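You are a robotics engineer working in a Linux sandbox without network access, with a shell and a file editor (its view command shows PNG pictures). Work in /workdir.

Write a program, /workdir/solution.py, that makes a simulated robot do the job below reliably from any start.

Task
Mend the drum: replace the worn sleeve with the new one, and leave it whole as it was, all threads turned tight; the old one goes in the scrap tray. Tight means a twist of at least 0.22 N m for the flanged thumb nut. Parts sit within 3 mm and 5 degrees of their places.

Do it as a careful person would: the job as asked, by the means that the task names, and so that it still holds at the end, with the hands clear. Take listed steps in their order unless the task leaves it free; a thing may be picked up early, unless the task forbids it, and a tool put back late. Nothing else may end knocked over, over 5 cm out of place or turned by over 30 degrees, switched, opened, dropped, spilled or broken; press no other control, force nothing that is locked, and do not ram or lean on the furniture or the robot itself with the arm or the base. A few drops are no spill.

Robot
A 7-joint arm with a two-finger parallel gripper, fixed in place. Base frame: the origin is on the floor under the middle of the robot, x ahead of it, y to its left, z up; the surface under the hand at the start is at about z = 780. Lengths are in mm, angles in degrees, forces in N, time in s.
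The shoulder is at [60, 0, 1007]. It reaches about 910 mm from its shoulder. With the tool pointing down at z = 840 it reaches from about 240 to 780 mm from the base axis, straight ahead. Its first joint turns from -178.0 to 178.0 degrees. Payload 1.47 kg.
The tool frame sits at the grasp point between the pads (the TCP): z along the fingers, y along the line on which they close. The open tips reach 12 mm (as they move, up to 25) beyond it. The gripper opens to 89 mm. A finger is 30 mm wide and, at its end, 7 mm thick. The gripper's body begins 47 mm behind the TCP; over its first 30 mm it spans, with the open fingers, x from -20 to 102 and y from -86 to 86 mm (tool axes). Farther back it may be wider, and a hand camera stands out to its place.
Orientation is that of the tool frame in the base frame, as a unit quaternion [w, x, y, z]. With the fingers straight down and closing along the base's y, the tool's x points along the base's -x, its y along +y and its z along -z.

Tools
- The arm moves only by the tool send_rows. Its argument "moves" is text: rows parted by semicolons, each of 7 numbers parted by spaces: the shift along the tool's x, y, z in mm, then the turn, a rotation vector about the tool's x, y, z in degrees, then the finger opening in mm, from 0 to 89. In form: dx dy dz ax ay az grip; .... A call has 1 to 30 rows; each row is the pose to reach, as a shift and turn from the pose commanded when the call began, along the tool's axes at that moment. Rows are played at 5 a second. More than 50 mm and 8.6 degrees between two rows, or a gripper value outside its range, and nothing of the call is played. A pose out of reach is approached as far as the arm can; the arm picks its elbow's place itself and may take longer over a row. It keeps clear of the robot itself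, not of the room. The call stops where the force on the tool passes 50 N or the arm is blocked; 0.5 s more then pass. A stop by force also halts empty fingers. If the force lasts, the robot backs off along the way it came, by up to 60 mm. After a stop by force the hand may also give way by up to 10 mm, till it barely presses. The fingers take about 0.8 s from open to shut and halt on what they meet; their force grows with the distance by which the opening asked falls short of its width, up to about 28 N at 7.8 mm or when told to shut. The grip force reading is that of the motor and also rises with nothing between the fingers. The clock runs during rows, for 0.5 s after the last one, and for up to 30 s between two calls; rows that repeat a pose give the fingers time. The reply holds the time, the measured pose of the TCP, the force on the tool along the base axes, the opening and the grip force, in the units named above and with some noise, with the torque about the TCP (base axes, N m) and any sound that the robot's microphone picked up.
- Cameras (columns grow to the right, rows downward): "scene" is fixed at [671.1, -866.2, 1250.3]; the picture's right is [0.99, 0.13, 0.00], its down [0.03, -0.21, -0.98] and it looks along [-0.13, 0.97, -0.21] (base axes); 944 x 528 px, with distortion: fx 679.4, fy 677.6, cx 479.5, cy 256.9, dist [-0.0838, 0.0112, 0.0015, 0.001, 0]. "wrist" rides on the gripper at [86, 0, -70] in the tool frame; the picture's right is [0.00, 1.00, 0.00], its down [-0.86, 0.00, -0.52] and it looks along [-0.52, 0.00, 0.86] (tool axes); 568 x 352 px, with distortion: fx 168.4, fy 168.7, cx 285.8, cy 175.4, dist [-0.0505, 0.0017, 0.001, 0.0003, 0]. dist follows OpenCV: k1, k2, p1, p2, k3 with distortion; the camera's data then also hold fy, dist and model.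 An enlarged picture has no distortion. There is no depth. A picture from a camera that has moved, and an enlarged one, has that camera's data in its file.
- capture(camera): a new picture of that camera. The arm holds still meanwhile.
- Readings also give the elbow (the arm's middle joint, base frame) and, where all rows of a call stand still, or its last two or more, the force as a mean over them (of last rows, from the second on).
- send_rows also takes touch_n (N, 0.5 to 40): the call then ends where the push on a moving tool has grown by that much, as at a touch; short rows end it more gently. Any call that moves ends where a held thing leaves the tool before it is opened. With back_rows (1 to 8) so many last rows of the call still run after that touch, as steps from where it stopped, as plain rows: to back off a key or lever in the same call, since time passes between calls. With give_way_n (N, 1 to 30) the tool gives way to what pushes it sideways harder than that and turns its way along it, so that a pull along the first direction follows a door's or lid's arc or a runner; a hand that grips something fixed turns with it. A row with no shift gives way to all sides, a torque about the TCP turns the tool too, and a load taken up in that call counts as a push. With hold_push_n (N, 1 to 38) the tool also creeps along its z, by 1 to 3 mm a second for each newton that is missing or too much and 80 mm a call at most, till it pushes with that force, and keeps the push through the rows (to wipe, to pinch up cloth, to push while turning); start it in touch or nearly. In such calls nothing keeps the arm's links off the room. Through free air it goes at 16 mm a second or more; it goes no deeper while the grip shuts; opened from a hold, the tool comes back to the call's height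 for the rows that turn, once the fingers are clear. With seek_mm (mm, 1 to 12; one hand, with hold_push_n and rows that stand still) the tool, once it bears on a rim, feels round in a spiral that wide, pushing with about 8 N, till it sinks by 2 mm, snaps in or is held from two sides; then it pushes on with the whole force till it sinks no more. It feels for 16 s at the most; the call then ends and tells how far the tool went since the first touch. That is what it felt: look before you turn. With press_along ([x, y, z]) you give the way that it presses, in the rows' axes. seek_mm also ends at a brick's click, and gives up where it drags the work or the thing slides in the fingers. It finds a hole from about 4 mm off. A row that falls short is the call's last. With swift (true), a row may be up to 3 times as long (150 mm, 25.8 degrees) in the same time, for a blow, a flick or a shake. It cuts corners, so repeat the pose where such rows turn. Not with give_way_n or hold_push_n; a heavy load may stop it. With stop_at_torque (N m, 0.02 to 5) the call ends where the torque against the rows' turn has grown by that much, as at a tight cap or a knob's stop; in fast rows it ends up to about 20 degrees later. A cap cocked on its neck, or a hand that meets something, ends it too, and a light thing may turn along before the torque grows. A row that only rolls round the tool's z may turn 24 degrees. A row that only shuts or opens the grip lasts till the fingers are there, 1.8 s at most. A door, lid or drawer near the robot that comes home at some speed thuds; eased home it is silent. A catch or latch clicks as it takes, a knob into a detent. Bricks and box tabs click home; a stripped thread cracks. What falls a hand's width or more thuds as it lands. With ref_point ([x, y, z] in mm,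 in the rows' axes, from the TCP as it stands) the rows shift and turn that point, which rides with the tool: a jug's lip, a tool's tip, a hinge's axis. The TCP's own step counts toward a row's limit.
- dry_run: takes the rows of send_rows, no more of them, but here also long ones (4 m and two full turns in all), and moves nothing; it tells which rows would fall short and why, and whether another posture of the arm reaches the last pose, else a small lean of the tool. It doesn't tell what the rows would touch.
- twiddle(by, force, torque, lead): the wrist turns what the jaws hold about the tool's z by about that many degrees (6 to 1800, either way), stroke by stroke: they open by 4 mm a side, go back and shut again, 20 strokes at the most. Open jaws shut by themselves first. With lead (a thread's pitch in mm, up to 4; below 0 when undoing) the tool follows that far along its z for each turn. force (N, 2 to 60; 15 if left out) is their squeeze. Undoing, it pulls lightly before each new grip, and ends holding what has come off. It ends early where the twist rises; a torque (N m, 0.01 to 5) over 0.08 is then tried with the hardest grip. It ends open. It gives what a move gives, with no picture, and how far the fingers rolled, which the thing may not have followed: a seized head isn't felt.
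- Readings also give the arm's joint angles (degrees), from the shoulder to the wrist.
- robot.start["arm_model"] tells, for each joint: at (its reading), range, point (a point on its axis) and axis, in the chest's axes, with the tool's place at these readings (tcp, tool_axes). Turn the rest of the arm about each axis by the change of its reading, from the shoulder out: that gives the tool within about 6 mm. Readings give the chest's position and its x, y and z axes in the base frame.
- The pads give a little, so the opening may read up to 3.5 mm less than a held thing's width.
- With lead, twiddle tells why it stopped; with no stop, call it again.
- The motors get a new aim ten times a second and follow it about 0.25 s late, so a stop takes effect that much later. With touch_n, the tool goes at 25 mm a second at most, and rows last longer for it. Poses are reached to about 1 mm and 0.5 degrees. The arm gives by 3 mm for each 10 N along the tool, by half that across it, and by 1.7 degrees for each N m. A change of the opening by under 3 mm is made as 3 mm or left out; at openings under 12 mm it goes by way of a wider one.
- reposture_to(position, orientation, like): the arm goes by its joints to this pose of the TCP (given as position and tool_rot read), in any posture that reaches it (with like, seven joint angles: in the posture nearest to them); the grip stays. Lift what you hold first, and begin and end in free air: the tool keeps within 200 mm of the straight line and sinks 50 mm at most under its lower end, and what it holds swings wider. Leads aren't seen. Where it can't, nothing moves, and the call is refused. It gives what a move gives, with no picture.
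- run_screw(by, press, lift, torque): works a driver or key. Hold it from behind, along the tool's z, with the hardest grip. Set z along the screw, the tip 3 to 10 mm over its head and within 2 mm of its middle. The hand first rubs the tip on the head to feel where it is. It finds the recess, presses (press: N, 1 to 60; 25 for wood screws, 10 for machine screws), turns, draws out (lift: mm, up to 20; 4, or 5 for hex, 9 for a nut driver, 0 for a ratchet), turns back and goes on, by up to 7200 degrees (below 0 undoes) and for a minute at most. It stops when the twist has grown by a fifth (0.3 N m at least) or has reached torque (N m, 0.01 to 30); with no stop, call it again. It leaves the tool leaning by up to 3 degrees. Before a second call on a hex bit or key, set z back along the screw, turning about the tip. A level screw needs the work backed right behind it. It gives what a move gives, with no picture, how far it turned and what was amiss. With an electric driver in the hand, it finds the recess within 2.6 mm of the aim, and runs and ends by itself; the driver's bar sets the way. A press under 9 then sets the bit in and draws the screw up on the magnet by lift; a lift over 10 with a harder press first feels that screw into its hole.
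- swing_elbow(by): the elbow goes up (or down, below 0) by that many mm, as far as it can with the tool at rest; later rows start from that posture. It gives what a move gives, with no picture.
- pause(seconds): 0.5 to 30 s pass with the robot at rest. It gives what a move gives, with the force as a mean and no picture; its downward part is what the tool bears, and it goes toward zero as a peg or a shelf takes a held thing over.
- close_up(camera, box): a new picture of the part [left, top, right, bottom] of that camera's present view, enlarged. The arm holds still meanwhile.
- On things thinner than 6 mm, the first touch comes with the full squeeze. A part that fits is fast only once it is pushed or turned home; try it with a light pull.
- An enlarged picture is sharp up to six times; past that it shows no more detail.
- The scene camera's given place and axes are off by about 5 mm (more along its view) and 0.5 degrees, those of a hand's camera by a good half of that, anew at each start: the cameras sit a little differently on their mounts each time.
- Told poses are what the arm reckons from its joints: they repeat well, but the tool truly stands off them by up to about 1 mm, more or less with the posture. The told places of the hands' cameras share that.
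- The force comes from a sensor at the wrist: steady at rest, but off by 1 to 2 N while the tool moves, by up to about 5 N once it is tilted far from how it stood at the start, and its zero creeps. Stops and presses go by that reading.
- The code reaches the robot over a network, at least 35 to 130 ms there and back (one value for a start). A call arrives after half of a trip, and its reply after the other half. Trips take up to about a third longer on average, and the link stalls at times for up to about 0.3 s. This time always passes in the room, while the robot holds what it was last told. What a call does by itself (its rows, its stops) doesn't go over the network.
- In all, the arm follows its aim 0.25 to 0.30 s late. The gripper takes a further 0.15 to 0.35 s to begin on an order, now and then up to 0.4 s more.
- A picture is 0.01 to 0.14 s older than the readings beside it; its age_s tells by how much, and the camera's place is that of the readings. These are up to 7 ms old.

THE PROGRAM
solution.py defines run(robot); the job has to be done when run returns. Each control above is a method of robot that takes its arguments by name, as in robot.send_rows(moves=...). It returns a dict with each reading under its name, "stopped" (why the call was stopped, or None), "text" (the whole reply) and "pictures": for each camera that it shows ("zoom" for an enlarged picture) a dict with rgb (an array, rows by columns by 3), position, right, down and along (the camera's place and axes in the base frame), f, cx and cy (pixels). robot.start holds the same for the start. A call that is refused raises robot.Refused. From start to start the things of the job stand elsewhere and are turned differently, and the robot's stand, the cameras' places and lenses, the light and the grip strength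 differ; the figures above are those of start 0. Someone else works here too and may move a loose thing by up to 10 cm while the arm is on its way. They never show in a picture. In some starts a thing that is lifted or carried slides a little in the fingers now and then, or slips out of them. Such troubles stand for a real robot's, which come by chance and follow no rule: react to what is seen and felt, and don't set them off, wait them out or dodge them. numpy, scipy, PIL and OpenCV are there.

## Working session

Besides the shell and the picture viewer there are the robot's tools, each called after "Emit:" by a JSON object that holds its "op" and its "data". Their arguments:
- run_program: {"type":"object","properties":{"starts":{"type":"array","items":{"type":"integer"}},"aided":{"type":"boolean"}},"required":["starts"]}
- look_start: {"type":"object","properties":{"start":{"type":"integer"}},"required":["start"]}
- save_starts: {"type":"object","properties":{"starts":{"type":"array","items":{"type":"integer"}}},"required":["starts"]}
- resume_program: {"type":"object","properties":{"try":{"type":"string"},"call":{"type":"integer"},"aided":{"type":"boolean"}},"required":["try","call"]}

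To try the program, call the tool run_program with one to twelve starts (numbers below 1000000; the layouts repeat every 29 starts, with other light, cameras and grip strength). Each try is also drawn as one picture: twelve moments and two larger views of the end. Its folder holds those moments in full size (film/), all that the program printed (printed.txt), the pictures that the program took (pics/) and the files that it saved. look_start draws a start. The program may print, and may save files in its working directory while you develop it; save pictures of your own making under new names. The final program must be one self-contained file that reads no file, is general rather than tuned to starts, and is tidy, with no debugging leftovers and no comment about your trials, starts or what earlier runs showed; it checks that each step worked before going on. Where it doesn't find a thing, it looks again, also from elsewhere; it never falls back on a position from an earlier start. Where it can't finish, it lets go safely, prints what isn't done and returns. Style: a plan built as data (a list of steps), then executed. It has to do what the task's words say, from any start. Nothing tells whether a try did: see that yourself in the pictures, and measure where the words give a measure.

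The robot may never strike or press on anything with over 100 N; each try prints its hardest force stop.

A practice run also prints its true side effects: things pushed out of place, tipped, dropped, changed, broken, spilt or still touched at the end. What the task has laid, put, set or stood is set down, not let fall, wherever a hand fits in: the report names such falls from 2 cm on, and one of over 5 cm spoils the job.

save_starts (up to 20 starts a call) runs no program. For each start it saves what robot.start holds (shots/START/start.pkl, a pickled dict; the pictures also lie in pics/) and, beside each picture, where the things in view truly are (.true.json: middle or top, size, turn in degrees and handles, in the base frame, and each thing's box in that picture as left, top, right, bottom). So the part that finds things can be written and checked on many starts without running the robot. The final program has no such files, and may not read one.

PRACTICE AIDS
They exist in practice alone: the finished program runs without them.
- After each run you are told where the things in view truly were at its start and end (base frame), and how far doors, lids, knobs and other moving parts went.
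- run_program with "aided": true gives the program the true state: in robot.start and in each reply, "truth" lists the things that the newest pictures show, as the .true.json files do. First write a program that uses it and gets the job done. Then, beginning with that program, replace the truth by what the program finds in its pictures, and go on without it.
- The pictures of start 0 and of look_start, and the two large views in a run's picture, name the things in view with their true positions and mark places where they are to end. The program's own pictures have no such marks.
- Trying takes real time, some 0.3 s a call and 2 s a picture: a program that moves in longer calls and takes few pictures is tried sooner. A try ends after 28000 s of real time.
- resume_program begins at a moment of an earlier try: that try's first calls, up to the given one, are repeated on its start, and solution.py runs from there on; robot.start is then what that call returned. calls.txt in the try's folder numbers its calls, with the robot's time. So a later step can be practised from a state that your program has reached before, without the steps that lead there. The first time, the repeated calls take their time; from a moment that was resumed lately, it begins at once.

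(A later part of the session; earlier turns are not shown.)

```bash
cd /workdir && cat > summ.py <<'E'
import json,pickle,sys
for s in range(40):
    d=pickle.load(open(f'shots/{s}/start.pkl','rb'))
    T={}
    print('==',s,d['position'],d['tool_rot'],d['joint angles'],'cam',d['pictures']['scene']['position'],d['pictures']['scene']['f'],d['pictures']['scene']['rgb'].shape,d['pictures']['wrist']['f'],d['pictures']['wrist']['rgb'].shape, d['chest position'])
    for c in ('scene','wrist'):
        for t in json.load(open(f'shots/{s}/pics/000_{c}.true.json'))['things']:
            k=(t['name'],tuple(t.get('centre',t.get('top'))))
            T.setdefault(k,[t,''])[1]+=c[0] if 'box' in t else ''
    for k,(t,c) in sorted(T.items(),key=lambda a:a[0][1][2]):
        print('   ',k,t['size'],t['yaw'],c)
E
python3 summ.py | head -330
```

```text
== 0 [186.4, 337.1, 1198.5] [0.0, 0.0, 1.0, 0.0] [69.5, -17.2, 0.0, 96.0, 0.0, 101.3, -110.6] cam [ 671.1 -866.2 1250.3] 679.4 (528, 944, 3) 168.4 (352, 568, 3) [-0.1, 0.1, 1007.0]
    ('scrap', (452.0, 398.0, 784.0)) [124.0, 124.0] -63.0 
    ('new sleeve', (718.0, 167.0, 796.0)) [50.0, 48.0, 32.0] -43.0 sw
    ('worn sleeve', (596.0, 297.0, 826.0)) [50.0, 48.0, 32.0] -47.0 sw
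    ('spacer ring', (596.0, 297.0, 848.0)) [40.0, 38.0, 12.0] -47.0 s
    ('arbor block', (596.0, 297.0, 867.0)) [120.0, 120.0, 174.0] -47.0 sw
    ('blue sleeve', (596.0, 297.0, 870.0)) [50.0, 48.0, 32.0] -47.0 sw
    ('spacer ring', (596.0, 297.0, 892.0)) [40.0, 38.0, 12.0] -47.0 s
    ('yellow sleeve', (596.0, 297.0, 914.0)) [50.0, 48.0, 32.0] -47.0 sw
    ('flanged thumb nut', (596.0, 297.0, 940.0)) [42.0, 40.0, 20.0] -47.0 sw
== 1 [270.3, 375.6, 1224.6] [0.001, 0.001, 1.0, 0.0] [50.8, -1.1, 9.8, 74.8, 0.1, 106.2, -119.3] cam [ 354.7 -618.9 1202.9] 642.8 (528, 944, 3) 168.4 (352, 568, 3) [0.1, 0.0, 1007.1]
    ('scrap', (616.0, 321.0, 784.0)) [124.0, 124.0] -87.0 
    ('new sleeve', (674.0, 2.0, 796.0)) [50.0, 48.0, 32.0] -73.0 sw
    ('worn sleeve', (650.0, 129.0, 826.0)) [50.0, 48.0, 32.0] -102.0 sw
    ('spacer ring', (650.0, 129.0, 848.0)) [40.0, 38.0, 12.0] -102.0 s
    ('arbor block', (650.0, 129.0, 867.0)) [120.0, 120.0, 174.0] -102.0 sw
    ('blue sleeve', (650.0, 129.0, 870.0)) [50.0, 48.0, 32.0] -102.0 sw
    ('spacer ring', (650.0, 129.0, 892.0)) [40.0, 38.0, 12.0] -102.0 s
    ('yellow sleeve', (650.0, 129.0, 914.0)) [50.0, 48.0, 32.0] -102.0 s
    ('flanged thumb nut', (650.0, 129.0, 940.0)) [42.0, 40.0, 20.0] -102.0 s
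== 2 [424.9, 21.3, 1221.4] [0.0, 0.001, 1.0, 0.0] [87.5, -33.4, -50.2, 87.2, -27.4, 113.2, -149.0] cam [ 695.9  453.1 1151.6] 593.8 (528, 944, 3) 168.4 (352, 568, 3) [0.1, -0.1, 1006.9]
    ('scrap', (565.0, -274.0, 784.0)) [124.0, 124.0] -133.0 
    ('new sleeve', (261.0, -532.0, 796.0)) [50.0, 48.0, 32.0] -129.0 sw
    ('worn sleeve', (448.0, -382.0, 826.0)) [50.0, 48.0, 32.0] -141.0 sw
    ('spacer ring', (448.0, -382.0, 848.0)) [40.0, 38.0, 12.0] -141.0 s
    ('arbor block', (448.0, -382.0, 867.0)) [120.0, 120.0, 174.0] -141.0 sw
    ('blue sleeve', (448.0, -382.0, 870.0)) [50.0, 48.0, 32.0] -141.0 sw
    ('spacer ring', (448.0, -382.0, 892.0)) [40.0, 38.0, 12.0] -141.0 s
    ('yellow sleeve', (448.0, -382.0, 914.0)) [50.0, 48.0, 32.0] -141.0 sw
    ('flanged thumb nut', (448.0, -382.0, 940.0)) [42.0, 40.0, 20.0] -141.0 sw
== 3 [278.6, 369.6, 1191.4] [0.0, 0.001, 1.0, 0.0] [58.7, -4.6, 0.6, 84.8, 0.1, 99.8, -120.5] cam [ 622.5 -426.  1262. ] 593.7 (528, 944, 3) 168.4 (352, 568, 3) [0.0, 0.1, 1007.0]
    ('scrap', (343.0, 524.0, 784.0)) [124.0, 124.0] -13.0 
    ('new sleeve', (680.0, 207.0, 796.0)) [50.0, 48.0, 32.0] -43.0 sw
    ('scrap tray', (343.0, 524.0, 797.0)) [130.0, 130.0, 35.0] -13.0 sw
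    ('worn sleeve', (527.0, 359.0, 826.0)) [50.0, 48.0, 32.0] -63.0 sw
    ('spacer ring', (527.0, 359.0, 848.0)) [40.0, 38.0, 12.0] -63.0 s
    ('wooden holder', (438.0, 212.0, 859.0)) [81.0, 96.0, 158.0] -45.0 sw
    ('arbor block', (527.0, 359.0, 867.0)) [120.0, 120.0, 174.0] -63.0 sw
    ('blue sleeve', (527.0, 359.0, 870.0)) [50.0, 48.0, 32.0] -63.0 sw
    ('spacer ring', (527.0, 359.0, 892.0)) [40.0, 38.0, 12.0] -63.0 s
    ('yellow sleeve', (527.0, 359.0, 914.0)) [50.0, 48.0, 32.0] -63.0 sw
    ('flanged thumb nut', (527.0, 359.0, 940.0)) [42.0, 40.0, 20.0] -63.0 sw
== 4 [363.7, 144.8, 1155.3] [0.0, 0.0, 1.0, 0.0] [68.3, -29.7, -28.8, 109.1, -14.0, 97.3, -139.0] cam [  81.1  710.3 1444.1] 549.1 (528, 944, 3) 168.4 (352, 568, 3) [-0.0, 0.0, 1006.9]
    ('scrap', (618.0, 397.0, 784.0)) [124.0, 124.0] -98.0 
    ('new sleeve', (665.0, -3.0, 796.0)) [50.0, 48.0, 32.0] -105.0 sw
    ('worn sleeve', (552.0, 19.0, 826.0)) [50.0, 48.0, 32.0] -61.0 sw
    ('spacer ring', (552.0, 19.0, 848.0)) [40.0, 38.0, 12.0] -61.0 s
    ('wooden holder', (510.0, 190.0, 859.0)) [81.0, 96.0, 158.0] -90.0 sw
    ('arbor block', (552.0, 19.0, 867.0)) [120.0, 120.0, 174.0] -61.0 sw
    ('blue sleeve', (552.0, 19.0, 870.0)) [50.0, 48.0, 32.0] -61.0 sw
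    ('spacer ring', (552.0, 19.0, 892.0)) [40.0, 38.0, 12.0] -61.0 s
    ('yellow sleeve', (552.0, 19.0, 914.0)) [50.0, 48.0, 32.0] -61.0 sw
    ('flanged thumb nut', (552.0, 19.0, 940.0)) [42.0, 40.0, 20.0] -61.0 sw
== 5 [14.2, 462.5, 1168.8] [0.0, 0.001, 1.0, -0.001] [94.8, 1.1, 0.9, 82.3, 0.0, 96.7, -84.2] cam [ 993.1 -333.6 1356.2] 679.4 (528, 944, 3) 168.4 (352, 568, 3) [-0.1, 0.0, 1007.2]
    ('scrap', (48.0, 519.0, 784.0)) [124.0, 124.0] -8.0 
    ('new sleeve', (479.0, 557.0, 796.0)) [50.0, 48.0, 32.0] -4.0 s
    ('scrap tray', (48.0, 519.0, 797.0)) [130.0, 130.0, 35.0] -8.0 sw
    ('worn sleeve', (391.0, 548.0, 826.0)) [50.0, 48.0, 32.0] -3.0 sw
    ('spacer ring', (391.0, 548.0, 848.0)) [40.0, 38.0, 12.0] -3.0 s
    ('wooden holder', (310.0, 410.0, 859.0)) [81.0, 96.0, 158.0] 0.0 sw
    ('arbor block', (391.0, 548.0, 867.0)) [120.0, 120.0, 174.0] -3.0 sw
    ('blue sleeve', (391.0, 548.0, 870.0)) [50.0, 48.0, 32.0] -3.0 sw
    ('spacer ring', (391.0, 548.0, 892.0)) [40.0, 38.0, 12.0] -3.0 s
    ('yellow sleeve', (391.0, 548.0, 914.0)) [50.0, 48.0, 32.0] -3.0 sw
    ('flanged thumb nut', (391.0, 548.0, 940.0)) [42.0, 40.0, 20.0] -3.0 sw
== 6 [232.6, -295.2, 1212.7] [0.0, 0.001, 1.0, 0.0] [-60.2, -19.3, 0.4, 95.2, 0.1, 104.1, 120.3] cam [1223.8   89.9 1196.4] 679.4 (528, 944, 3) 168.4 (352, 568, 3) [-0.0, 0.0, 1007.1]
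    ('scrap', (408.0, -633.0, 784.0)) [124.0, 124.0] 159.0 
    ('new sleeve', (27.0, -682.0, 796.0)) [50.0, 48.0, 32.0] -158.0 sw
    ('worn sleeve', (158.0, -653.0, 826.0)) [50.0, 48.0, 32.0] 170.0 sw
    ('spacer ring', (158.0, -653.0, 848.0)) [40.0, 38.0, 12.0] 170.0 s
    ('wooden holder', (190.0, -510.0, 859.0)) [81.0, 96.0, 158.0] 180.0 sw
    ('arbor block', (158.0, -653.0, 867.0)) [120.0, 120.0, 174.0] 170.0 sw
    ('blue sleeve', (158.0, -653.0, 870.0)) [50.0, 48.0, 32.0] 170.0 sw
    ('spacer ring', (158.0, -653.0, 892.0)) [40.0, 38.0, 12.0] 170.0 s
    ('yellow sleeve', (158.0, -653.0, 914.0)) [50.0, 48.0, 32.0] 170.0 sw
    ('flanged thumb nut', (158.0, -653.0, 940.0)) [42.0, 40.0, 20.0] 170.0 sw
== 7 [365.2, 277.6, 1163.2] [0.0, 0.0, 1.0, 0.0] [41.8, -9.8, 0.4, 95.1, 0.1, 94.7, -137.8] cam [-224.4 -724.1 1368. ] 679.4 (528, 944, 3) 168.4 (352, 568, 3) [0.1, 0.1, 1006.9]
    ('scrap', (572.0, 305.0, 784.0)) [124.0, 124.0] -103.0 
    ('scrap tray', (572.0, 305.0, 797.0)) [130.0, 130.0, 35.0] -103.0 sw
    ('new sleeve', (591.0, -13.0, 820.0)) [50.0, 48.0, 32.0] -66.0 sw
    ('worn sleeve', (535.0, -33.0, 826.0)) [50.0, 48.0, 32.0] -37.0 sw
    ('spacer ring', (535.0, -33.0, 848.0)) [40.0, 38.0, 12.0] -37.0 s
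    ('wooden holder', (410.0, 140.0, 859.0)) [81.0, 96.0, 158.0] -90.0 sw
    ('arbor block', (534.0, -33.0, 867.0)) [120.0, 120.0, 174.0] -40.0 sw
    ('blue sleeve', (535.0, -33.0, 870.0)) [50.0, 48.0, 32.0] -37.0 sw
    ('spacer ring', (535.0, -33.0, 892.0)) [40.0, 38.0, 12.0] -37.0 s
    ('yellow sleeve', (535.0, -33.0, 914.0)) [50.0, 48.0, 32.0] -36.0 sw
    ('flanged thumb nut', (534.0, -33.0, 940.0)) [42.0, 40.0, 20.0] -36.0 sw
== 8 [391.6, 7.7, 1208.4] [0.002, -0.001, 1.0, -0.001] [-94.1, -50.3, 42.4, 94.0, 37.5, 121.3, 138.0] cam [ 505.9 -764.4 1419.4] 679.4 (528, 944, 3) 168.4 (352, 568, 3) [0.0, -0.1, 1007.0]
    ('scrap', (307.0, 464.0, 784.0)) [124.0, 124.0] -45.0 
    ('new sleeve', (612.0, 251.0, 796.0)) [50.0, 48.0, 32.0] -36.0 sw
    ('worn sleeve', (546.0, 327.0, 826.0)) [50.0, 48.0, 32.0] -48.0 sw
    ('spacer ring', (546.0, 327.0, 848.0)) [40.0, 38.0, 12.0] -48.0 s
    ('wooden holder', (368.0, 283.0, 859.0)) [81.0, 96.0, 158.0] -45.0 sw
    ('arbor block', (546.0, 327.0, 867.0)) [120.0, 120.0, 174.0] -48.0 sw
    ('blue sleeve', (546.0, 327.0, 870.0)) [50.0, 48.0, 32.0] -48.0 sw
    ('spacer ring', (546.0, 327.0, 892.0)) [40.0, 38.0, 12.0] -48.0 s
    ('yellow sleeve', (546.0, 327.0, 914.0)) [50.0, 48.0, 32.0] -48.0 sw
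    ('flanged thumb nut', (546.0, 327.0, 940.0)) [42.0, 40.0, 20.0] -48.0 sw
== 9 [214.0, -433.0, 1155.9] [-0.001, 0.0, 1.0, 0.0] [-70.4, -0.9, 0.0, 86.7, 0.0, 94.2, 109.5] cam [-854.  -727.2 1317.5] 679.4 (528, 944, 3) 168.4 (352, 568, 3) [-0.1, 0.2, 1007.1]
    ('scrap', (390.0, -375.0, 784.0)) [124.0, 124.0] -102.0 
    ('new sleeve', (110.0, -673.0, 796.0)) [50.0, 48.0, 32.0] -143.0 sw
    ('scrap tray', (390.0, -375.0, 797.0)) [130.0, 130.0, 35.0] -102.0 sw
    ('worn sleeve', (181.0, -596.0, 826.0)) [50.0, 48.0, 32.0] -146.0 sw
    ('spacer ring', (181.0, -596.0, 848.0)) [40.0, 38.0, 12.0] -146.0 s
    ('wooden holder', (142.0, -438.0, 859.0)) [81.0, 96.0, 158.0] -135.0 sw
    ('arbor block', (181.0, -596.0, 867.0)) [120.0, 120.0, 174.0] -146.0 sw
    ('blue sleeve', (181.0, -596.0, 870.0)) [50.0, 48.0, 32.0] -146.0 sw
    ('spacer ring', (181.0, -596.0, 892.0)) [40.0, 38.0, 12.0] -146.0 s
    ('leaflet', (407.0, -671.0, 913.0)) [420.0, 193.0, 265.0] -134.0 sw
    ('yellow sleeve', (181.0, -596.0, 914.0)) [50.0, 48.0, 32.0] -146.0 sw
    ('flanged thumb nut', (181.0, -596.0, 940.0)) [42.0, 40.0, 20.0] -146.0 sw
== 10 [381.7, -88.1, 1210.1] [-0.001, 0.0, 1.0, 0.002] [-102.0, -43.6, 43.5, 94.2, 32.1, 116.7, 128.2] cam [1053.5  911.  1256.4] 679.4 (528, 944, 3) 168.4 (352, 568, 3) [-0.0, -0.0, 1007.0]
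    ('scrap', (806.0, -59.0, 784.0)) [124.0, 124.0] -118.0 
    ('new sleeve', (497.0, -402.0, 796.0)) [50.0, 48.0, 32.0] -120.0 sw
    ('worn sleeve', (633.0, -223.0, 826.0)) [50.0, 48.0, 32.0] -120.0 sw
    ('spacer ring', (633.0, -223.0, 848.0)) [40.0, 38.0, 12.0] -120.0 s
    ('wooden holder', (495.0, -155.0, 859.0)) [81.0, 96.0, 158.0] -135.0 sw
    ('arbor block', (633.0, -223.0, 867.0)) [120.0, 120.0, 174.0] -120.0 sw
    ('blue sleeve', (633.0, -223.0, 870.0)) [50.0, 48.0, 32.0] -120.0 sw
    ('spacer ring', (633.0, -223.0, 892.0)) [40.0, 38.0, 12.0] -120.0 s
    ('yellow sleeve', (633.0, -223.0, 914.0)) [50.0, 48.0, 32.0] -120.0 sw
    ('flanged thumb nut', (633.0, -223.0, 940.0)) [42.0, 40.0, 20.0] -120.0 sw
== 11 [377.8, -106.0, 1211.1] [0.001, 0.0, 1.0, -0.001] [-102.1, -41.7, 43.4, 94.2, 30.4, 115.1, 127.2] cam [1473.3 -711.3 1318.8] 679.4 (528, 944, 3) 168.4 (352, 568, 3) [-0.1, 0.0, 1007.0]
    ('scrap', (391.0, -8.0, 784.0)) [124.0, 124.0] -19.0 
    ('new sleeve', (788.0, 95.0, 796.0)) [50.0, 48.0, 32.0] -7.0 s
    ('scrap tray', (391.0, -8.0, 797.0)) [130.0, 130.0, 35.0] -19.0 sw
    ('worn sleeve', (700.0, 72.0, 826.0)) [50.0, 48.0, 32.0] 3.0 sw
    ('spacer ring', (700.0, 72.0, 848.0)) [40.0, 38.0, 12.0] 3.0 s
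    ('wooden holder', (610.0, -90.0, 859.0)) [81.0, 96.0, 158.0] 0.0 sw
    ('arbor block', (700.0, 72.0, 867.0)) [120.0, 120.0, 174.0] 3.0 sw
    ('blue sleeve', (700.0, 72.0, 870.0)) [50.0, 48.0, 32.0] 3.0 sw
    ('spacer ring', (700.0, 72.0, 892.0)) [40.0, 38.0, 12.0] 3.0 s
    ('yellow sleeve', (700.0, 72.0, 914.0)) [50.0, 48.0, 32.0] 3.0 sw
    ('flanged thumb nut', (700.0, 72.0, 940.0)) [42.0, 40.0, 20.0] 3.0 sw
== 12 [304.2, 99.8, 1174.2] [0.0, 0.0, 1.0, 0.0] [64.2, -41.5, -22.1, 113.6, -15.0, 105.3, -136.7] cam [-442.7  980.4 1257.8] 530.7 (528, 944, 3) 168.4 (352, 568, 3) [-0.1, -0.0, 1007.0]
    ('scrap', (107.0, 707.0, 784.0)) [124.0, 124.0] -19.0 
    ('new sleeve', (389.0, 530.0, 820.0)) [50.0, 48.0, 32.0] -49.0 sw
    ('worn sleeve', (350.0, 489.0, 826.0)) [50.0, 48.0, 32.0] -21.0 sw
    ('spacer ring', (350.0, 489.0, 848.0)) [40.0, 38.0, 12.0] -20.0 s
    ('wooden holder', (458.0, 31.0, 859.0)) [81.0, 96.0, 158.0] -41.0 sw
    ('wooden holder', (463.0, 158.0, 859.0)) [81.0, 96.0, 158.0] 52.0 sw
    ('wooden holder', (547.0, 98.0, 859.0)) [81.0, 96.0, 158.0] -39.0 sw
    ('wooden holder', (527.0, 244.0, 859.0)) [81.0, 96.0, 158.0] 57.0 sw
    ('wooden holder', (542.0, -30.0, 859.0)) [81.0, 96.0, 158.0] 48.0 sw
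    ('wooden holder', (612.0, 185.0, 859.0)) [81.0, 96.0, 158.0] -35.0 sw
    ('arbor block', (350.0, 490.0, 867.0)) [120.0, 120.0, 174.0] -24.0 sw
    ('blue sleeve', (350.0, 490.0, 870.0)) [50.0, 48.0, 32.0] -20.0 sw
    ('spacer ring', (351.0, 490.0, 892.0)) [40.0, 38.0, 12.0] -20.0 sw
    ('yellow sleeve', (351.0, 490.0, 914.0)) [50.0, 48.0, 32.0] -20.0 sw
    ('flanged thumb nut', (350.0, 490.0, 940.0)) [42.0, 40.0, 20.0] -19.0 sw
== 13 [323.2, -234.8, 1144.0] [0.0, 0.0, 1.0, 0.0] [-33.6, -22.3, -6.1, 109.6, -2.3, 92.6, 140.6] cam [-325.6 -491.6 1241.3] 625.7 (528, 944, 3) 168.4 (352, 568, 3) [0.2, -0.0, 1007.0]
    ('scrap', (567.0, -283.0, 784.0)) [124.0, 124.0] -156.0 
    ('new sleeve', (364.0, -568.0, 796.0)) [50.0, 48.0, 32.0] -142.0 sw
    ('scrap tray', (567.0, -283.0, 797.0)) [130.0, 130.0, 35.0] -156.0 sw
    ('worn sleeve', (402.0, -456.0, 826.0)) [50.0, 48.0, 32.0] -159.0 sw
    ('spacer ring', (402.0, -456.0, 848.0)) [40.0, 38.0, 12.0] -159.0 s
    ('wooden holder', (354.0, -297.0, 859.0)) [81.0, 96.0, 158.0] -135.0 sw
    ('arbor block', (402.0, -456.0, 867.0)) [120.0, 120.0, 174.0] -159.0 sw
    ('blue sleeve', (402.0, -456.0, 870.0)) [50.0, 48.0, 32.0] -159.0 sw
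    ('spacer ring', (402.0, -456.0, 892.0)) [40.0, 38.0, 12.0] -159.0 s
    ('yellow sleeve', (402.0, -456.0, 914.0)) [50.0, 48.0, 32.0] -159.0 sw
    ('flanged thumb nut', (402.0, -456.0, 940.0)) [42.0, 40.0, 20.0] -159.0 sw
== 14 [398.5, -235.2, 1194.5] [0.0, -0.001, 1.0, 0.0] [-36.1, -7.6, 1.2, 87.4, 0.1, 100.2, 145.0] cam [ 102.9 -991.4 1280.9] 679.4 (528, 944, 3) 168.4 (352, 568, 3) [-0.1, -0.0, 1006.8]
    ('scrap', (669.0, 323.0, 784.0)) [124.0, 124.0] -84.0 
    ('new sleeve', (681.0, 23.0, 796.0)) [50.0, 48.0, 32.0] -69.0 sw
    ('worn sleeve', (648.0, 146.0, 826.0)) [50.0, 48.0, 32.0] -98.0 sw
    ('spacer ring', (648.0, 146.0, 848.0)) [40.0, 38.0, 12.0] -98.0 s
    ('wooden holder', (489.0, -316.0, 859.0)) [81.0, 96.0, 158.0] 7.0 sw
    ('wooden holder', (396.0, -402.0, 859.0)) [81.0, 96.0, 158.0] -86.0 sw
    ('wooden holder', (595.0, -300.0, 859.0)) [81.0, 96.0, 158.0] 12.0 sw
    ('wooden holder', (506.0, -418.0, 859.0)) [81.0, 96.0, 158.0] -84.0 sw
    ('wooden holder', (412.0, -505.0, 859.0)) [81.0, 96.0, 158.0] 3.0 sw
    ('wooden holder', (613.0, -402.0, 859.0)) [81.0, 96.0, 158.0] -80.0 sw
    ('wooden holder', (522.0, -512.0, 859.0)) [81.0, 96.0, 158.0] -85.0 sw
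    ('arbor block', (648.0, 146.0, 867.0)) [120.0, 120.0, 174.0] -98.0 sw
    ('blue sleeve', (648.0, 146.0, 870.0)) [50.0, 48.0, 32.0] -98.0 sw
    ('spacer ring', (648.0, 146.0, 892.0)) [40.0, 38.0, 12.0] -98.0 s
    ('yellow sleeve', (648.0, 146.0, 914.0)) [50.0, 48.0, 32.0] -98.0 sw
    ('flanged thumb nut', (648.0, 146.0, 940.0)) [42.0, 40.0, 20.0] -98.0 sw
== 15 [341.8, 113.2, 1192.5] [0.0, -0.001, 1.0, 0.0] [74.3, -35.7, -30.1, 104.6, -17.7, 106.4, -136.1] cam [  58.1 -486.7 1191. ] 577.2 (528, 944, 3) 168.4 (352, 568, 3) [-0.1, -0.1, 1006.9]
    ('scrap', (506.0, 431.0, 784.0)) [124.0, 124.0] -92.0 
    ('new sleeve', (497.0, -38.0, 796.0)) [50.0, 48.0, 32.0] -89.0 sw
    ('worn sleeve', (495.0, 111.0, 826.0)) [50.0, 48.0, 32.0] -87.0 sw
    ('spacer ring', (495.0, 111.0, 848.0)) [40.0, 38.0, 12.0] -87.0 s
    ('wooden holder', (360.0, 140.0, 859.0)) [81.0, 96.0, 158.0] -90.0 sw
    ('arbor block', (495.0, 111.0, 867.0)) [120.0, 120.0, 174.0] -87.0 sw
    ('blue sleeve', (495.0, 111.0, 870.0)) [50.0, 48.0, 32.0] -87.0 sw
    ('spacer ring', (495.0, 111.0, 892.0)) [40.0, 38.0, 12.0] -87.0 s
    ('yellow sleeve', (495.0, 111.0, 914.0)) [50.0, 48.0, 32.0] -87.0 sw
    ('flanged thumb nut', (495.0, 111.0, 940.0)) [42.0, 40.0, 20.0] -87.0 sw
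== 16 [-20.4, -390.6, 1212.9] [0.002, 0.0, 1.0, 0.0] [-101.8, -8.6, 0.0, 85.1, 0.2, 103.5, 78.3] cam [ 424.5  255.5 1173. ] 579.0 (528, 944, 3) 168.4 (352, 568, 3) [-0.1, -0.0, 1007.1]
    ('scrap', (412.0, -479.0, 784.0)) [124.0, 124.0] -109.0 
    ('new sleeve', (138.0, -794.0, 796.0)) [50.0, 48.0, 32.0] -126.0 sw
    ('worn sleeve', (307.0, -612.0, 826.0)) [50.0, 48.0, 32.0] -129.0 sw
    ('spacer ring', (307.0, -612.0, 848.0)) [40.0, 38.0, 12.0] -129.0 s
    ('wooden holder', (141.0, -580.0, 859.0)) [81.0, 96.0, 158.0] -135.0 sw
    ('arbor block', (307.0, -612.0, 867.0)) [120.0, 120.0, 174.0] -129.0 sw
    ('blue sleeve', (307.0, -612.0, 870.0)) [50.0, 48.0, 32.0] -129.0 sw
    ('spacer ring', (307.0, -612.0, 892.0)) [40.0, 38.0, 12.0] -129.0 s
    ('yellow sleeve', (307.0, -612.0, 914.0)) [50.0, 48.0, 32.0] -129.0 s
    ('flanged thumb nut', (307.0, -612.0, 940.0)) [42.0, 40.0, 20.0] -129.0 s
== 17 [392.1, 245.8, 1239.5] [0.0, 0.0, 1.0, 0.0] [36.2, -2.8, 0.3, 74.0, 0.0, 108.8, -143.5] cam [ 711.3 -853.5 1356. ] 679.4 (528, 944, 3) 168.4 (352, 568, 3) [-0.0, -0.0, 1007.1]
    ('scrap', (449.0, 429.0, 784.0)) [124.0, 124.0] -24.0 
    ('new sleeve', (770.0, 179.0, 796.0)) [50.0, 48.0, 32.0] -69.0 s
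    ('worn sleeve', (664.0, 191.0, 826.0)) [50.0, 48.0, 32.0] -63.0 sw
    ('spacer ring', (664.0, 191.0, 848.0)) [40.0, 38.0, 12.0] -63.0 s
    ('wooden holder', (509.0, 142.0, 859.0)) [81.0, 96.0, 158.0] -45.0 sw
    ('arbor block', (664.0, 191.0, 867.0)) [120.0, 120.0, 174.0] -63.0 sw
    ('blue sleeve', (664.0, 191.0, 870.0)) [50.0, 48.0, 32.0] -63.0 sw
    ('spacer ring', (664.0, 191.0, 892.0)) [40.0, 38.0, 12.0] -63.0 s
    ('yellow sleeve', (664.0, 191.0, 914.0)) [50.0, 48.0, 32.0] -63.0 sw
    ('flanged thumb nut', (664.0, 191.0, 940.0)) [42.0, 40.0, 20.0] -63.0 sw
== 18 [331.0, 323.6, 1146.0] [0.0, -0.002, 1.0, 0.0] [48.5, -8.9, 1.3, 97.2, 0.2, 91.8, -130.3] cam [ 241.2 -567.8 1257.9] 679.4 (528, 944, 3) 168.4 (352, 568, 3) [0.1, -0.2, 1007.0]
    ('scrap', (46.0, 786.0, 784.0)) [124.0, 124.0] -46.0 
    ('new sleeve', (419.0, 517.0, 796.0)) [50.0, 48.0, 32.0] -28.0 sw
    ('worn sleeve', (314.0, 580.0, 826.0)) [50.0, 48.0, 32.0] -45.0 sw
    ('spacer ring', (314.0, 580.0, 848.0)) [40.0, 38.0, 12.0] -45.0 s
    ('wooden holder', (527.0, 244.0, 859.0)) [81.0, 96.0, 158.0] 57.0 sw
    ('wooden holder', (463.0, 158.0, 859.0)) [81.0, 96.0, 158.0] 52.0 sw
    ('wooden holder', (155.0, 495.0, 859.0)) [81.0, 96.0, 158.0] -45.0 sw
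    ('wooden holder', (614.0, 313.0, 859.0)) [81.0, 96.0, 158.0] 50.0 sw
    ('wooden holder', (547.0, 98.0, 859.0)) [81.0, 96.0, 158.0] -39.0 sw
    ('wooden holder', (612.0, 185.0, 859.0)) [81.0, 96.0, 158.0] -35.0 sw
    ('wooden holder', (458.0, 31.0, 859.0)) [81.0, 96.0, 158.0] -41.0 sw
    ('arbor block', (314.0, 580.0, 867.0)) [120.0, 120.0, 174.0] -45.0 sw
    ('blue sleeve', (314.0, 580.0, 870.0)) [50.0, 48.0, 32.0] -45.0 sw
    ('spacer ring', (314.0, 580.0, 892.0)) [40.0, 38.0, 12.0] -45.0 s
    ('yellow sleeve', (314.0, 580.0, 914.0)) [50.0, 48.0, 32.0] -45.0 sw
    ('flanged thumb nut', (314.0, 580.0, 940.0)) [42.0, 40.0, 20.0] -45.0 sw
== 19 [179.3, 426.5, 1146.8] [0.0, 0.0, 1.0, 0.0] [72.9, -4.9, 1.4, 92.7, 0.1, 92.1, -105.7] cam [  14.8 -391.3 1216.1] 649.1 (528, 944, 3) 168.4 (352, 568, 3) [-0.0, 0.1, 1006.9]
    ('scrap', (442.0, 485.0, 784.0)) [124.0, 124.0] -105.0 
    ('new sleeve', (544.0, 97.0, 796.0)) [50.0, 48.0, 32.0] -82.0 sw
    ('scrap tray', (442.0, 485.0, 797.0)) [130.0, 130.0, 35.0] -105.0 sw
    ('worn sleeve', (521.0, 290.0, 826.0)) [50.0, 48.0, 32.0] -129.0 sw
    ('spacer ring', (521.0, 290.0, 848.0)) [40.0, 38.0, 12.0] -129.0 s
    ('wooden holder', (360.0, 240.0, 859.0)) [81.0, 96.0, 158.0] -90.0 sw
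    ('arbor block', (521.0, 290.0, 867.0)) [120.0, 120.0, 174.0] -129.0 sw
    ('blue sleeve', (521.0, 290.0, 870.0)) [50.0, 48.0, 32.0] -129.0 sw
    ('spacer ring', (521.0, 290.0, 892.0)) [40.0, 38.0, 12.0] -129.0 s
    ('yellow sleeve', (521.0, 290.0, 914.0)) [50.0, 48.0, 32.0] -129.0 sw
    ('flanged thumb nut', (521.0, 290.0, 940.0)) [42.0, 40.0, 20.0] -129.0 sw
== 20 [155.5, -354.0, 1167.4] [0.0, 0.001, 1.0, 0.0] [-75.3, -18.2, 0.3, 102.3, 0.1, 96.0, 105.1] cam [ 870.  -246.9 1239.3] 533.6 (528, 944, 3) 168.4 (352, 568, 3) [-0.0, -0.1, 1006.9]
    ('scrap', (318.0, -574.0, 784.0)) [124.0, 124.0] -148.0 
    ('new sleeve', (50.0, -644.0, 820.0)) [50.0, 48.0, 32.0] 166.0 sw
    ('worn sleeve', (21.0, -600.0, 826.0)) [50.0, 48.0, 32.0] -171.0 sw
    ('spacer ring', (21.0, -600.0, 848.0)) [40.0, 38.0, 12.0] -171.0 s
    ('wooden holder', (140.0, -460.0, 859.0)) [81.0, 96.0, 158.0] 180.0 sw
    ('arbor block', (21.0, -600.0, 867.0)) [120.0, 120.0, 174.0] -172.0 sw
    ('blue sleeve', (21.0, -600.0, 870.0)) [50.0, 48.0, 32.0] -171.0 sw
    ('spacer ring', (21.0, -600.0, 892.0)) [40.0, 38.0, 12.0] -171.0 s
    ('yellow sleeve', (21.0, -600.0, 914.0)) [50.0, 48.0, 32.0] -171.0 sw
    ('flanged thumb nut', (21.0, -600.0, 940.0)) [42.0, 40.0, 20.0] -172.0 sw
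== 21 [176.8, 337.4, 1145.6] [0.0, 0.0, 1.0, 0.0] [70.2, -21.3, 0.5, 108.6, 0.2, 92.7, -109.3] cam [ 664.  -140.8 1246.8] 586.1 (528, 944, 3) 168.4 (352, 568, 3) [0.1, -0.1, 1006.9]
    ('scrap', (240.0, 670.0, 784.0)) [124.0, 124.0] -54.0 
    ('new sleeve', (490.0, 447.0, 796.0)) [50.0, 48.0, 32.0] -32.0 sw
    ('worn sleeve', (397.0, 515.0, 826.0)) [50.0, 48.0, 32.0] -47.0 sw
    ('spacer ring', (397.0, 515.0, 848.0)) [40.0, 38.0, 12.0] -47.0 s
    ('wooden holder', (262.0, 460.0, 859.0)) [81.0, 96.0, 158.0] -45.0 sw
    ('arbor block', (397.0, 515.0, 867.0)) [120.0, 120.0, 174.0] -47.0 sw
    ('blue sleeve', (397.0, 515.0, 870.0)) [50.0, 48.0, 32.0] -47.0 sw
    ('spacer ring', (397.0, 515.0, 892.0)) [40.0, 38.0, 12.0] -47.0 s
    ('yellow sleeve', (397.0, 515.0, 914.0)) [50.0, 48.0, 32.0] -47.0 sw
    ('flanged thumb nut', (397.0, 515.0, 940.0)) [42.0, 40.0, 20.0] -47.0 s
== 22 [96.6, -379.4, 1216.5] [0.0, -0.001, 1.0, 0.0] [-84.7, -11.7, 0.2, 87.6, 0.0, 104.1, 95.4] cam [ 644.4  316.9 1673.2] 679.4 (528, 944, 3) 168.4 (352, 568, 3) [0.1, 0.1, 1007.2]
    ('scrap', (401.0, -458.0, 784.0)) [124.0, 124.0] -129.0 
    ('new sleeve', (172.0, -718.0, 796.0)) [50.0, 48.0, 32.0] -150.0 sw
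    ('worn sleeve', (104.0, -665.0, 826.0)) [50.0, 48.0, 32.0] -129.0 sw
    ('spacer ring', (104.0, -665.0, 848.0)) [40.0, 38.0, 12.0] -129.0 s
    ('wooden holder', (142.0, -509.0, 859.0)) [81.0, 96.0, 158.0] -135.0 sw
    ('arbor block', (104.0, -665.0, 867.0)) [120.0, 120.0, 174.0] -129.0 sw
    ('blue sleeve', (104.0, -665.0, 870.0)) [50.0, 48.0, 32.0] -129.0 sw
    ('spacer ring', (104.0, -665.0, 892.0)) [40.0, 38.0, 12.0] -129.0 s
    ('yellow sleeve', (104.0, -665.0, 914.0)) [50.0, 48.0, 32.0] -129.0 sw
    ('flanged thumb nut', (104.0, -665.0, 940.0)) [42.0, 40.0, 20.0] -129.0 sw
== 23 [285.0, -223.0, 1234.2] [-0.001, 0.001, 1.0, 0.0] [-28.5, -22.2, -10.6, 93.0, -4.3, 108.8, 140.4] cam [1273.8 -440.8 1164.8] 612.3 (528, 944, 3) 168.4 (352, 568, 3) [0.1, -0.1, 1007.2]
    ('scrap', (461.0, 4.0, 784.0)) [124.0, 124.0] 17.0 
    ('new sleeve', (794.0, 58.0, 796.0)) [50.0, 48.0, 32.0] 10.0 sw
    ('worn sleeve', (663.0, 30.0, 826.0)) [50.0, 48.0, 32.0] 17.0 sw
    ('spacer ring', (663.0, 30.0, 848.0)) [40.0, 38.0, 12.0] 17.0 s
    ('arbor block', (663.0, 30.0, 867.0)) [120.0, 120.0, 174.0] 17.0 sw
    ('blue sleeve', (663.0, 30.0, 870.0)) [50.0, 48.0, 32.0] 17.0 s
    ('spacer ring', (663.0, 30.0, 892.0)) [40.0, 38.0, 12.0] 17.0 s
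    ('yellow sleeve', (663.0, 30.0, 914.0)) [50.0, 48.0, 32.0] 17.0 s
    ('flanged thumb nut', (663.0, 30.0, 940.0)) [42.0, 40.0, 20.0] 17.0 s
== 24 [415.0, -164.8, 1157.1] [-0.001, 0.0, 1.0, 0.0] [-40.6, -14.7, 12.8, 100.4, 3.2, 94.0, 152.1] cam [  70.1 -575.9 1192.3] 679.4 (528, 944, 3) 168.4 (352, 568, 3) [0.1, -0.0, 1007.1]
    ('new sleeve', (578.0, 9.0, 796.0)) [50.0, 48.0, 32.0] -81.0 sw
    ('worn sleeve', (566.0, 130.0, 826.0)) [50.0, 48.0, 32.0] -111.0 sw
    ('spacer ring', (566.0, 130.0, 848.0)) [40.0, 38.0, 12.0] -111.0 s
    ('wooden holder', (389.0, -266.0, 859.0)) [81.0, 96.0, 158.0] 7.0 sw
    ('wooden holder', (495.0, -250.0, 859.0)) [81.0, 96.0, 158.0] 12.0 sw
    ('wooden holder', (406.0, -368.0, 859.0)) [81.0, 96.0, 158.0] -84.0 sw
    ('wooden holder', (513.0, -352.0, 859.0)) [81.0, 96.0, 158.0] -80.0 sw
    ('wooden holder', (605.0, -263.0, 859.0)) [81.0, 96.0, 158.0] 5.0 sw
    ('wooden holder', (296.0, -352.0, 859.0)) [81.0, 96.0, 158.0] -86.0 sw
    ('wooden holder', (422.0, -462.0, 859.0)) [81.0, 96.0, 158.0] -85.0 w
    ('wooden holder', (312.0, -455.0, 859.0)) [81.0, 96.0, 158.0] 3.0 w
    ('arbor block', (566.0, 130.0, 867.0)) [120.0, 120.0, 174.0] -111.0 sw
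    ('blue sleeve', (566.0, 130.0, 870.0)) [50.0, 48.0, 32.0] -111.0 sw
    ('spacer ring', (566.0, 130.0, 892.0)) [40.0, 38.0, 12.0] -111.0 s
    ('yellow sleeve', (566.0, 130.0, 914.0)) [50.0, 48.0, 32.0] -111.0 sw
    ('flanged thumb nut', (566.0, 130.0, 940.0)) [42.0, 40.0, 20.0] -111.0 sw
== 25 [384.6, 256.9, 1209.5] [0.0, 0.0, 1.0, 0.0] [37.4, -5.9, 0.9, 82.9, 0.1, 103.0, -141.7] cam [ -33.4 -281.4 1263.6] 656.4 (528, 944, 3) 168.4 (352, 568, 3) [0.1, -0.0, 1007.0]
    ('scrap', (549.0, 370.0, 784.0)) [124.0, 124.0] -82.0 
    ('new sleeve', (624.0, 31.0, 796.0)) [50.0, 48.0, 32.0] -82.0 sw
    ('worn sleeve', (605.0, 188.0, 826.0)) [50.0, 48.0, 32.0] -119.0 sw
    ('spacer ring', (605.0, 188.0, 848.0)) [40.0, 38.0, 12.0] -119.0 s
    ('wooden holder', (460.0, 190.0, 859.0)) [81.0, 96.0, 158.0] -90.0 sw
    ('arbor block', (605.0, 188.0, 867.0)) [120.0, 120.0, 174.0] -119.0 sw
    ('blue sleeve', (605.0, 188.0, 870.0)) [50.0, 48.0, 32.0] -119.0 sw
    ('spacer ring', (605.0, 188.0, 892.0)) [40.0, 38.0, 12.0] -119.0 s
    ('yellow sleeve', (605.0, 188.0, 914.0)) [50.0, 48.0, 32.0] -119.0 sw
    ('flanged thumb nut', (605.0, 188.0, 940.0)) [42.0, 40.0, 20.0] -119.0 sw
== 26 [373.0, -119.8, 1207.0] [0.0, 0.001, 1.0, -0.001] [-102.4, -40.9, 43.3, 95.3, 29.3, 113.8, 125.9] cam [  29.2 -823.4 1385.9] 679.4 (528, 944, 3) 168.4 (352, 568, 3) [0.0, 0.1, 1007.2]
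    ('new sleeve', (700.0, 130.0, 796.0)) [50.0, 48.0, 32.0] -75.0 sw
    ('worn sleeve', (670.0, 215.0, 826.0)) [50.0, 48.0, 32.0] -79.0 sw
    ('spacer ring', (670.0, 215.0, 848.0)) [40.0, 38.0, 12.0] -79.0 s
    ('wooden holder', (489.0, -166.0, 859.0)) [81.0, 96.0, 158.0] 7.0 sw
    ('wooden holder', (396.0, -252.0, 859.0)) [81.0, 96.0, 158.0] -86.0 sw
    ('wooden holder', (506.0, -268.0, 859.0)) [81.0, 96.0, 158.0] -84.0 sw
    ('wooden holder', (595.0, -150.0, 859.0)) [81.0, 96.0, 158.0] 12.0 sw
    ('wooden holder', (412.0, -355.0, 859.0)) [81.0, 96.0, 158.0] 3.0 sw
    ('wooden holder', (613.0, -252.0, 859.0)) [81.0, 96.0, 158.0] -80.0 sw
    ('wooden holder', (522.0, -362.0, 859.0)) [81.0, 96.0, 158.0] -85.0 sw
    ('arbor block', (670.0, 215.0, 867.0)) [120.0, 120.0, 174.0] -79.0 sw
    ('blue sleeve', (670.0, 215.0, 870.0)) [50.0, 48.0, 32.0] -79.0 sw
    ('spacer ring', (670.0, 215.0, 892.0)) [40.0, 38.0, 12.0] -79.0 s
    ('yellow sleeve', (670.0, 215.0, 914.0)) [50.0, 48.0, 32.0] -79.0 sw
    ('flanged thumb nut', (670.0, 215.0, 940.0)) [42.0, 40.0, 20.0] -79.0 sw
== 27 [1.2, 391.6, 1229.4] [0.0, 0.0, 1.0, 0.001] [97.8, -7.6, 0.6, 81.0, 0.1, 106.5, -81.6] cam [-532.   990.9 1161. ] 567.4 (528, 944, 3) 168.4 (352, 568, 3) [0.1, -0.1, 1007.1]
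```

```bash
cd /workdir && python3 summ.py | tail -n +330 | grep -v -e spacer -e blue -e yellow -e nut -e worn | cut -c1-150 | head -70; cat > mont.py <<'E'
import sys,cv2,numpy as np
def mont(files,cols,out,scale=1.0,labels=None):
    ims=[cv2.imread(f) if isinstance(f,str) else f for f in files]
    ims=[cv2.resize(i,None,fx=scale,fy=scale,interpolation=cv2.INTER_AREA if scale<1 else cv2.INTER_CUBIC) for i in ims]
    h=max(i.shape[0] for i in ims);w=max(i.shape[1] for i in ims)
    rows=(len(ims)+cols-1)//cols
    M=np.zeros((rows*h,cols*w,3),np.uint8)
    for k,i in enumerate(ims):
        i=i.copy()
        if labels: cv2.putText(i,str(labels[k]),(5,18),0,0.6,(0,255,255),2)
        M[k//cols*h:k//cols*h+i.shape[0],k%cols*w:k%cols*w+i.shape[1]]=i
    cv2.imwrite(out,M)
if __name__=='__main__':
    mont(sys.argv[4:],int(sys.argv[2]),sys.argv[1],float(sys.argv[3]),[f.split('/')[-1][:-4] for f in sys.argv[4:]])
E
mkdir -p v; python3 -c "
from mont import mont
mont([f'shots/{s}/pics/000_scene.png' for s in range(1,13)],3,'v/m1.jpg',0.7,list(range(1,13)))
mont([f'shots/{s}/pics/000_scene.png' for s in range(13,25)],3,'v/m2.jpg',0.7,list(range(13,25)))
"
```

```text
== 27 [1.2, 391.6, 1229.4] [0.0, 0.0, 1.0, 0.001] [97.8, -7.6, 0.6, 81.0, 0.1, 106.5, -81.6] cam [-532.   990.9 1161. ] 567.4 (528, 944, 3) 168.4 (352
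    ('scrap', (100.0, 740.0, 784.0)) [124.0, 124.0] -69.0 
    ('new sleeve', (394.0, 505.0, 796.0)) [50.0, 48.0, 32.0] -33.0 sw
    ('wooden holder', (191.0, 460.0, 859.0)) [81.0, 96.0, 158.0] -45.0 sw
    ('arbor block', (252.0, 624.0, 867.0)) [120.0, 120.0, 174.0] -94.0 sw
== 28 [132.3, 337.4, 1226.5] [0.0, 0.0, 1.0, 0.0] [77.3, -17.4, 0.5, 91.0, 0.1, 106.4, -102.2] cam [ 418.  -286.  1519.5] 679.4 (528, 944, 3) 168.4 (3
    ('scrap', (265.0, 536.0, 784.0)) [124.0, 124.0] -47.0 
    ('new sleeve', (641.0, 312.0, 796.0)) [50.0, 48.0, 32.0] -37.0 sw
    ('wooden holder', (368.0, 283.0, 859.0)) [81.0, 96.0, 158.0] -45.0 sw
    ('arbor block', (524.0, 378.0, 867.0)) [120.0, 120.0, 174.0] -40.0 sw
== 29 [134.9, 415.5, 1184.0] [0.0, 0.0, 1.0, 0.0] [78.6, -6.6, 1.0, 88.2, 0.2, 98.4, -100.3] cam [ 494.4 -865.7 1319. ] 679.4 (528, 944, 3) 168.4 (352
    ('scrap', (452.0, 398.0, 784.0)) [124.0, 124.0] -63.0 
    ('new sleeve', (718.0, 167.0, 796.0)) [50.0, 48.0, 32.0] -43.0 sw
    ('arbor block', (596.0, 297.0, 867.0)) [120.0, 120.0, 174.0] -47.0 sw
== 30 [326.3, -181.5, 1235.1] [0.0, 0.0, 1.0, 0.0] [-32.3, -20.6, -1.3, 92.1, -0.5, 108.5, 146.3] cam [  77.1 -563.8 1310.3] 679.4 (528, 944, 3) 168.4
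    ('scrap', (616.0, 321.0, 784.0)) [124.0, 124.0] -87.0 
    ('new sleeve', (674.0, 2.0, 796.0)) [50.0, 48.0, 32.0] -73.0 sw
    ('wooden holder', (489.0, -316.0, 859.0)) [81.0, 96.0, 158.0] 7.0 sw
    ('wooden holder', (396.0, -402.0, 859.0)) [81.0, 96.0, 158.0] -86.0 w
    ('arbor block', (650.0, 129.0, 867.0)) [120.0, 120.0, 174.0] -102.0 sw
== 31 [104.6, -377.2, 1234.9] [-0.001, 0.0, 1.0, 0.0] [-83.0, -10.0, -0.2, 82.5, -0.1, 107.5, 96.8] cam [-328.7 -611.7 1267.7] 576.3 (528, 944, 3) 168
    ('scrap', (565.0, -274.0, 784.0)) [124.0, 124.0] -133.0 
    ('new sleeve', (261.0, -532.0, 796.0)) [50.0, 48.0, 32.0] -129.0 sw
    ('wooden holder', (283.0, -297.0, 859.0)) [81.0, 96.0, 158.0] -135.0 sw
    ('arbor block', (448.0, -382.0, 867.0)) [120.0, 120.0, 174.0] -141.0 sw
== 32 [399.6, 233.9, 1234.7] [0.0, 0.0, 1.0, 0.0] [38.3, -3.6, -3.5, 75.7, -0.2, 107.9, -145.3] cam [ 621.8 -745.3 1428.5] 679.4 (528, 944, 3) 168.4 (
    ('scrap', (343.0, 525.0, 784.0)) [124.0, 124.0] -13.0 
    ('new sleeve', (680.0, 207.0, 796.0)) [50.0, 48.0, 32.0] -43.0 sw
    ('wooden holder', (438.0, 212.0, 859.0)) [81.0, 96.0, 158.0] -45.0 sw
    ('arbor block', (527.0, 359.0, 867.0)) [120.0, 120.0, 174.0] -63.0 sw
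== 33 [315.6, -56.0, 1180.1] [0.0, 0.0, 1.0, -0.001] [-88.9, -54.4, 32.0, 110.3, 28.7, 116.3, 124.8] cam [ -12.8 -395.  1155.8] 645.6 (528, 944, 3) 16
    ('scrap', (618.0, 397.0, 784.0)) [124.0, 124.0] -98.0 
    ('new sleeve', (665.0, -3.0, 796.0)) [50.0, 48.0, 32.0] -105.0 sw
    ('wooden holder', (489.0, -266.0, 859.0)) [81.0, 96.0, 158.0] 7.0 sw
    ('wooden holder', (396.0, -352.0, 859.0)) [81.0, 96.0, 158.0] -86.0 sw
    ('wooden holder', (510.0, 190.0, 859.0)) [81.0, 96.0, 158.0] -90.0 sw
    ('arbor block', (552.0, 19.0, 867.0)) [120.0, 120.0, 174.0] -61.0 sw
== 34 [393.4, 242.9, 1185.2] [0.0, 0.001, 1.0, -0.001] [37.3, -8.4, -1.0, 89.8, -0.2, 98.6, -143.7] cam [ 851.4  -31.6 1212.3] 613.5 (528, 944, 3) 168
    ('new sleeve', (479.0, 557.0, 796.0)) [50.0, 48.0, 32.0] -4.0 sw
    ('wooden holder', (310.0, 410.0, 859.0)) [81.0, 96.0, 158.0] 0.0 sw
    ('arbor block', (391.0, 548.0, 867.0)) [120.0, 120.0, 174.0] -3.0 sw
== 35 [22.5, -421.9, 1182.7] [0.0, 0.001, 1.0, 0.0] [-94.4, -6.4, -0.5, 88.3, 0.0, 98.2, 85.0] cam [-429.9 -168.8 1196.6] 611.1 (528, 944, 3) 168.4 (3
    ('scrap', (408.0, -633.0, 784.0)) [124.0, 124.0] 159.0 
    ('new sleeve', (27.0, -682.0, 796.0)) [50.0, 48.0, 32.0] -158.0 sw
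    ('wooden holder', (190.0, -510.0, 859.0)) [81.0, 96.0, 158.0] 180.0 sw
    ('wooden holder', (-266.0, -489.0, 859.0)) [81.0, 96.0, 158.0] -83.0 sw
    ('arbor block', (158.0, -653.0, 867.0)) [120.0, 120.0, 174.0] 170.0 sw
== 36 [382.2, -85.5, 1134.5] [0.0, -0.001, 1.0, 0.0] [-83.9, -42.9, 41.5, 112.5, 27.3, 101.0, 134.6] cam [ 219.5  704.7 1528.5] 531.6 (528, 944, 3) 16
    ('scrap', (572.0, 306.0, 784.0)) [124.0, 124.0] -103.0 
    ('new sleeve', (591.0, -13.0, 820.0)) [50.0, 48.0, 32.0] -66.0 s
    ('wooden holder', (410.0, 140.0, 859.0)) [81.0, 96.0, 158.0] -90.0 sw
    ('wooden holder', (389.0, -316.0, 859.0)) [81.0, 96.0, 158.0] 7.0 sw
    ('wooden holder', (495.0, -300.0, 859.0)) [81.0, 96.0, 158.0] 12.0 sw
    ('wooden holder', (605.0, -313.0, 859.0)) [81.0, 96.0, 158.0] 5.0 sw
    ('wooden holder', (296.0, -402.0, 859.0)) [81.0, 96.0, 158.0] -86.0 sw
    ('wooden holder', (406.0, -418.0, 859.0)) [81.0, 96.0, 158.0] -84.0 sw
    ('wooden holder', (513.0, -402.0, 859.0)) [81.0, 96.0, 158.0] -80.0 sw
    ('arbor block', (534.0, -33.0, 867.0)) [120.0, 120.0, 174.0] -40.0 sw
== 37 [391.4, 2.2, 1145.9] [0.0, 0.0, 1.0, 0.0] [-77.9, -47.8, 43.1, 109.6, 31.8, 106.5, 144.2] cam [-308.9  644.9 1204.9] 557.6 (528, 944, 3) 168.4 (
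    ('scrap', (307.0, 463.0, 784.0)) [124.0, 124.0] -45.0 
    ('new sleeve', (612.0, 251.0, 796.0)) [50.0, 48.0, 32.0] -36.0 sw
    ('wooden holder', (368.0, 283.0, 859.0)) [81.0, 96.0, 158.0] -45.0 sw
    ('wooden holder', (675.0, -54.0, 859.0)) [81.0, 96.0, 158.0] 52.0 sw
    ('wooden holder', (670.0, -181.0, 859.0)) [81.0, 96.0, 158.0] -41.0 sw
    ('wooden holder', (739.0, 32.0, 859.0)) [81.0, 96.0, 158.0] 57.0 sw
    ('arbor block', (546.0, 326.0, 867.0)) [120.0, 120.0, 174.0] -48.0 sw
== 38 [-170.5, -389.6, 1167.9] [0.0, 0.0, 1.0, 0.0] [-120.5, -1.5, -0.1, 85.4, 0.0, 96.2, 59.4] cam [-620.7 -489.1 1212.5] 656.4 (528, 944, 3) 168.4 (
    ('scrap', (390.0, -375.0, 784.0)) [124.0, 124.0] -102.0 
    ('new sleeve', (110.0, -673.0, 796.0)) [50.0, 48.0, 32.0] -143.0 sw
    ('wooden holder', (142.0, -438.0, 859.0)) [81.0, 96.0, 158.0] -135.0 sw
```

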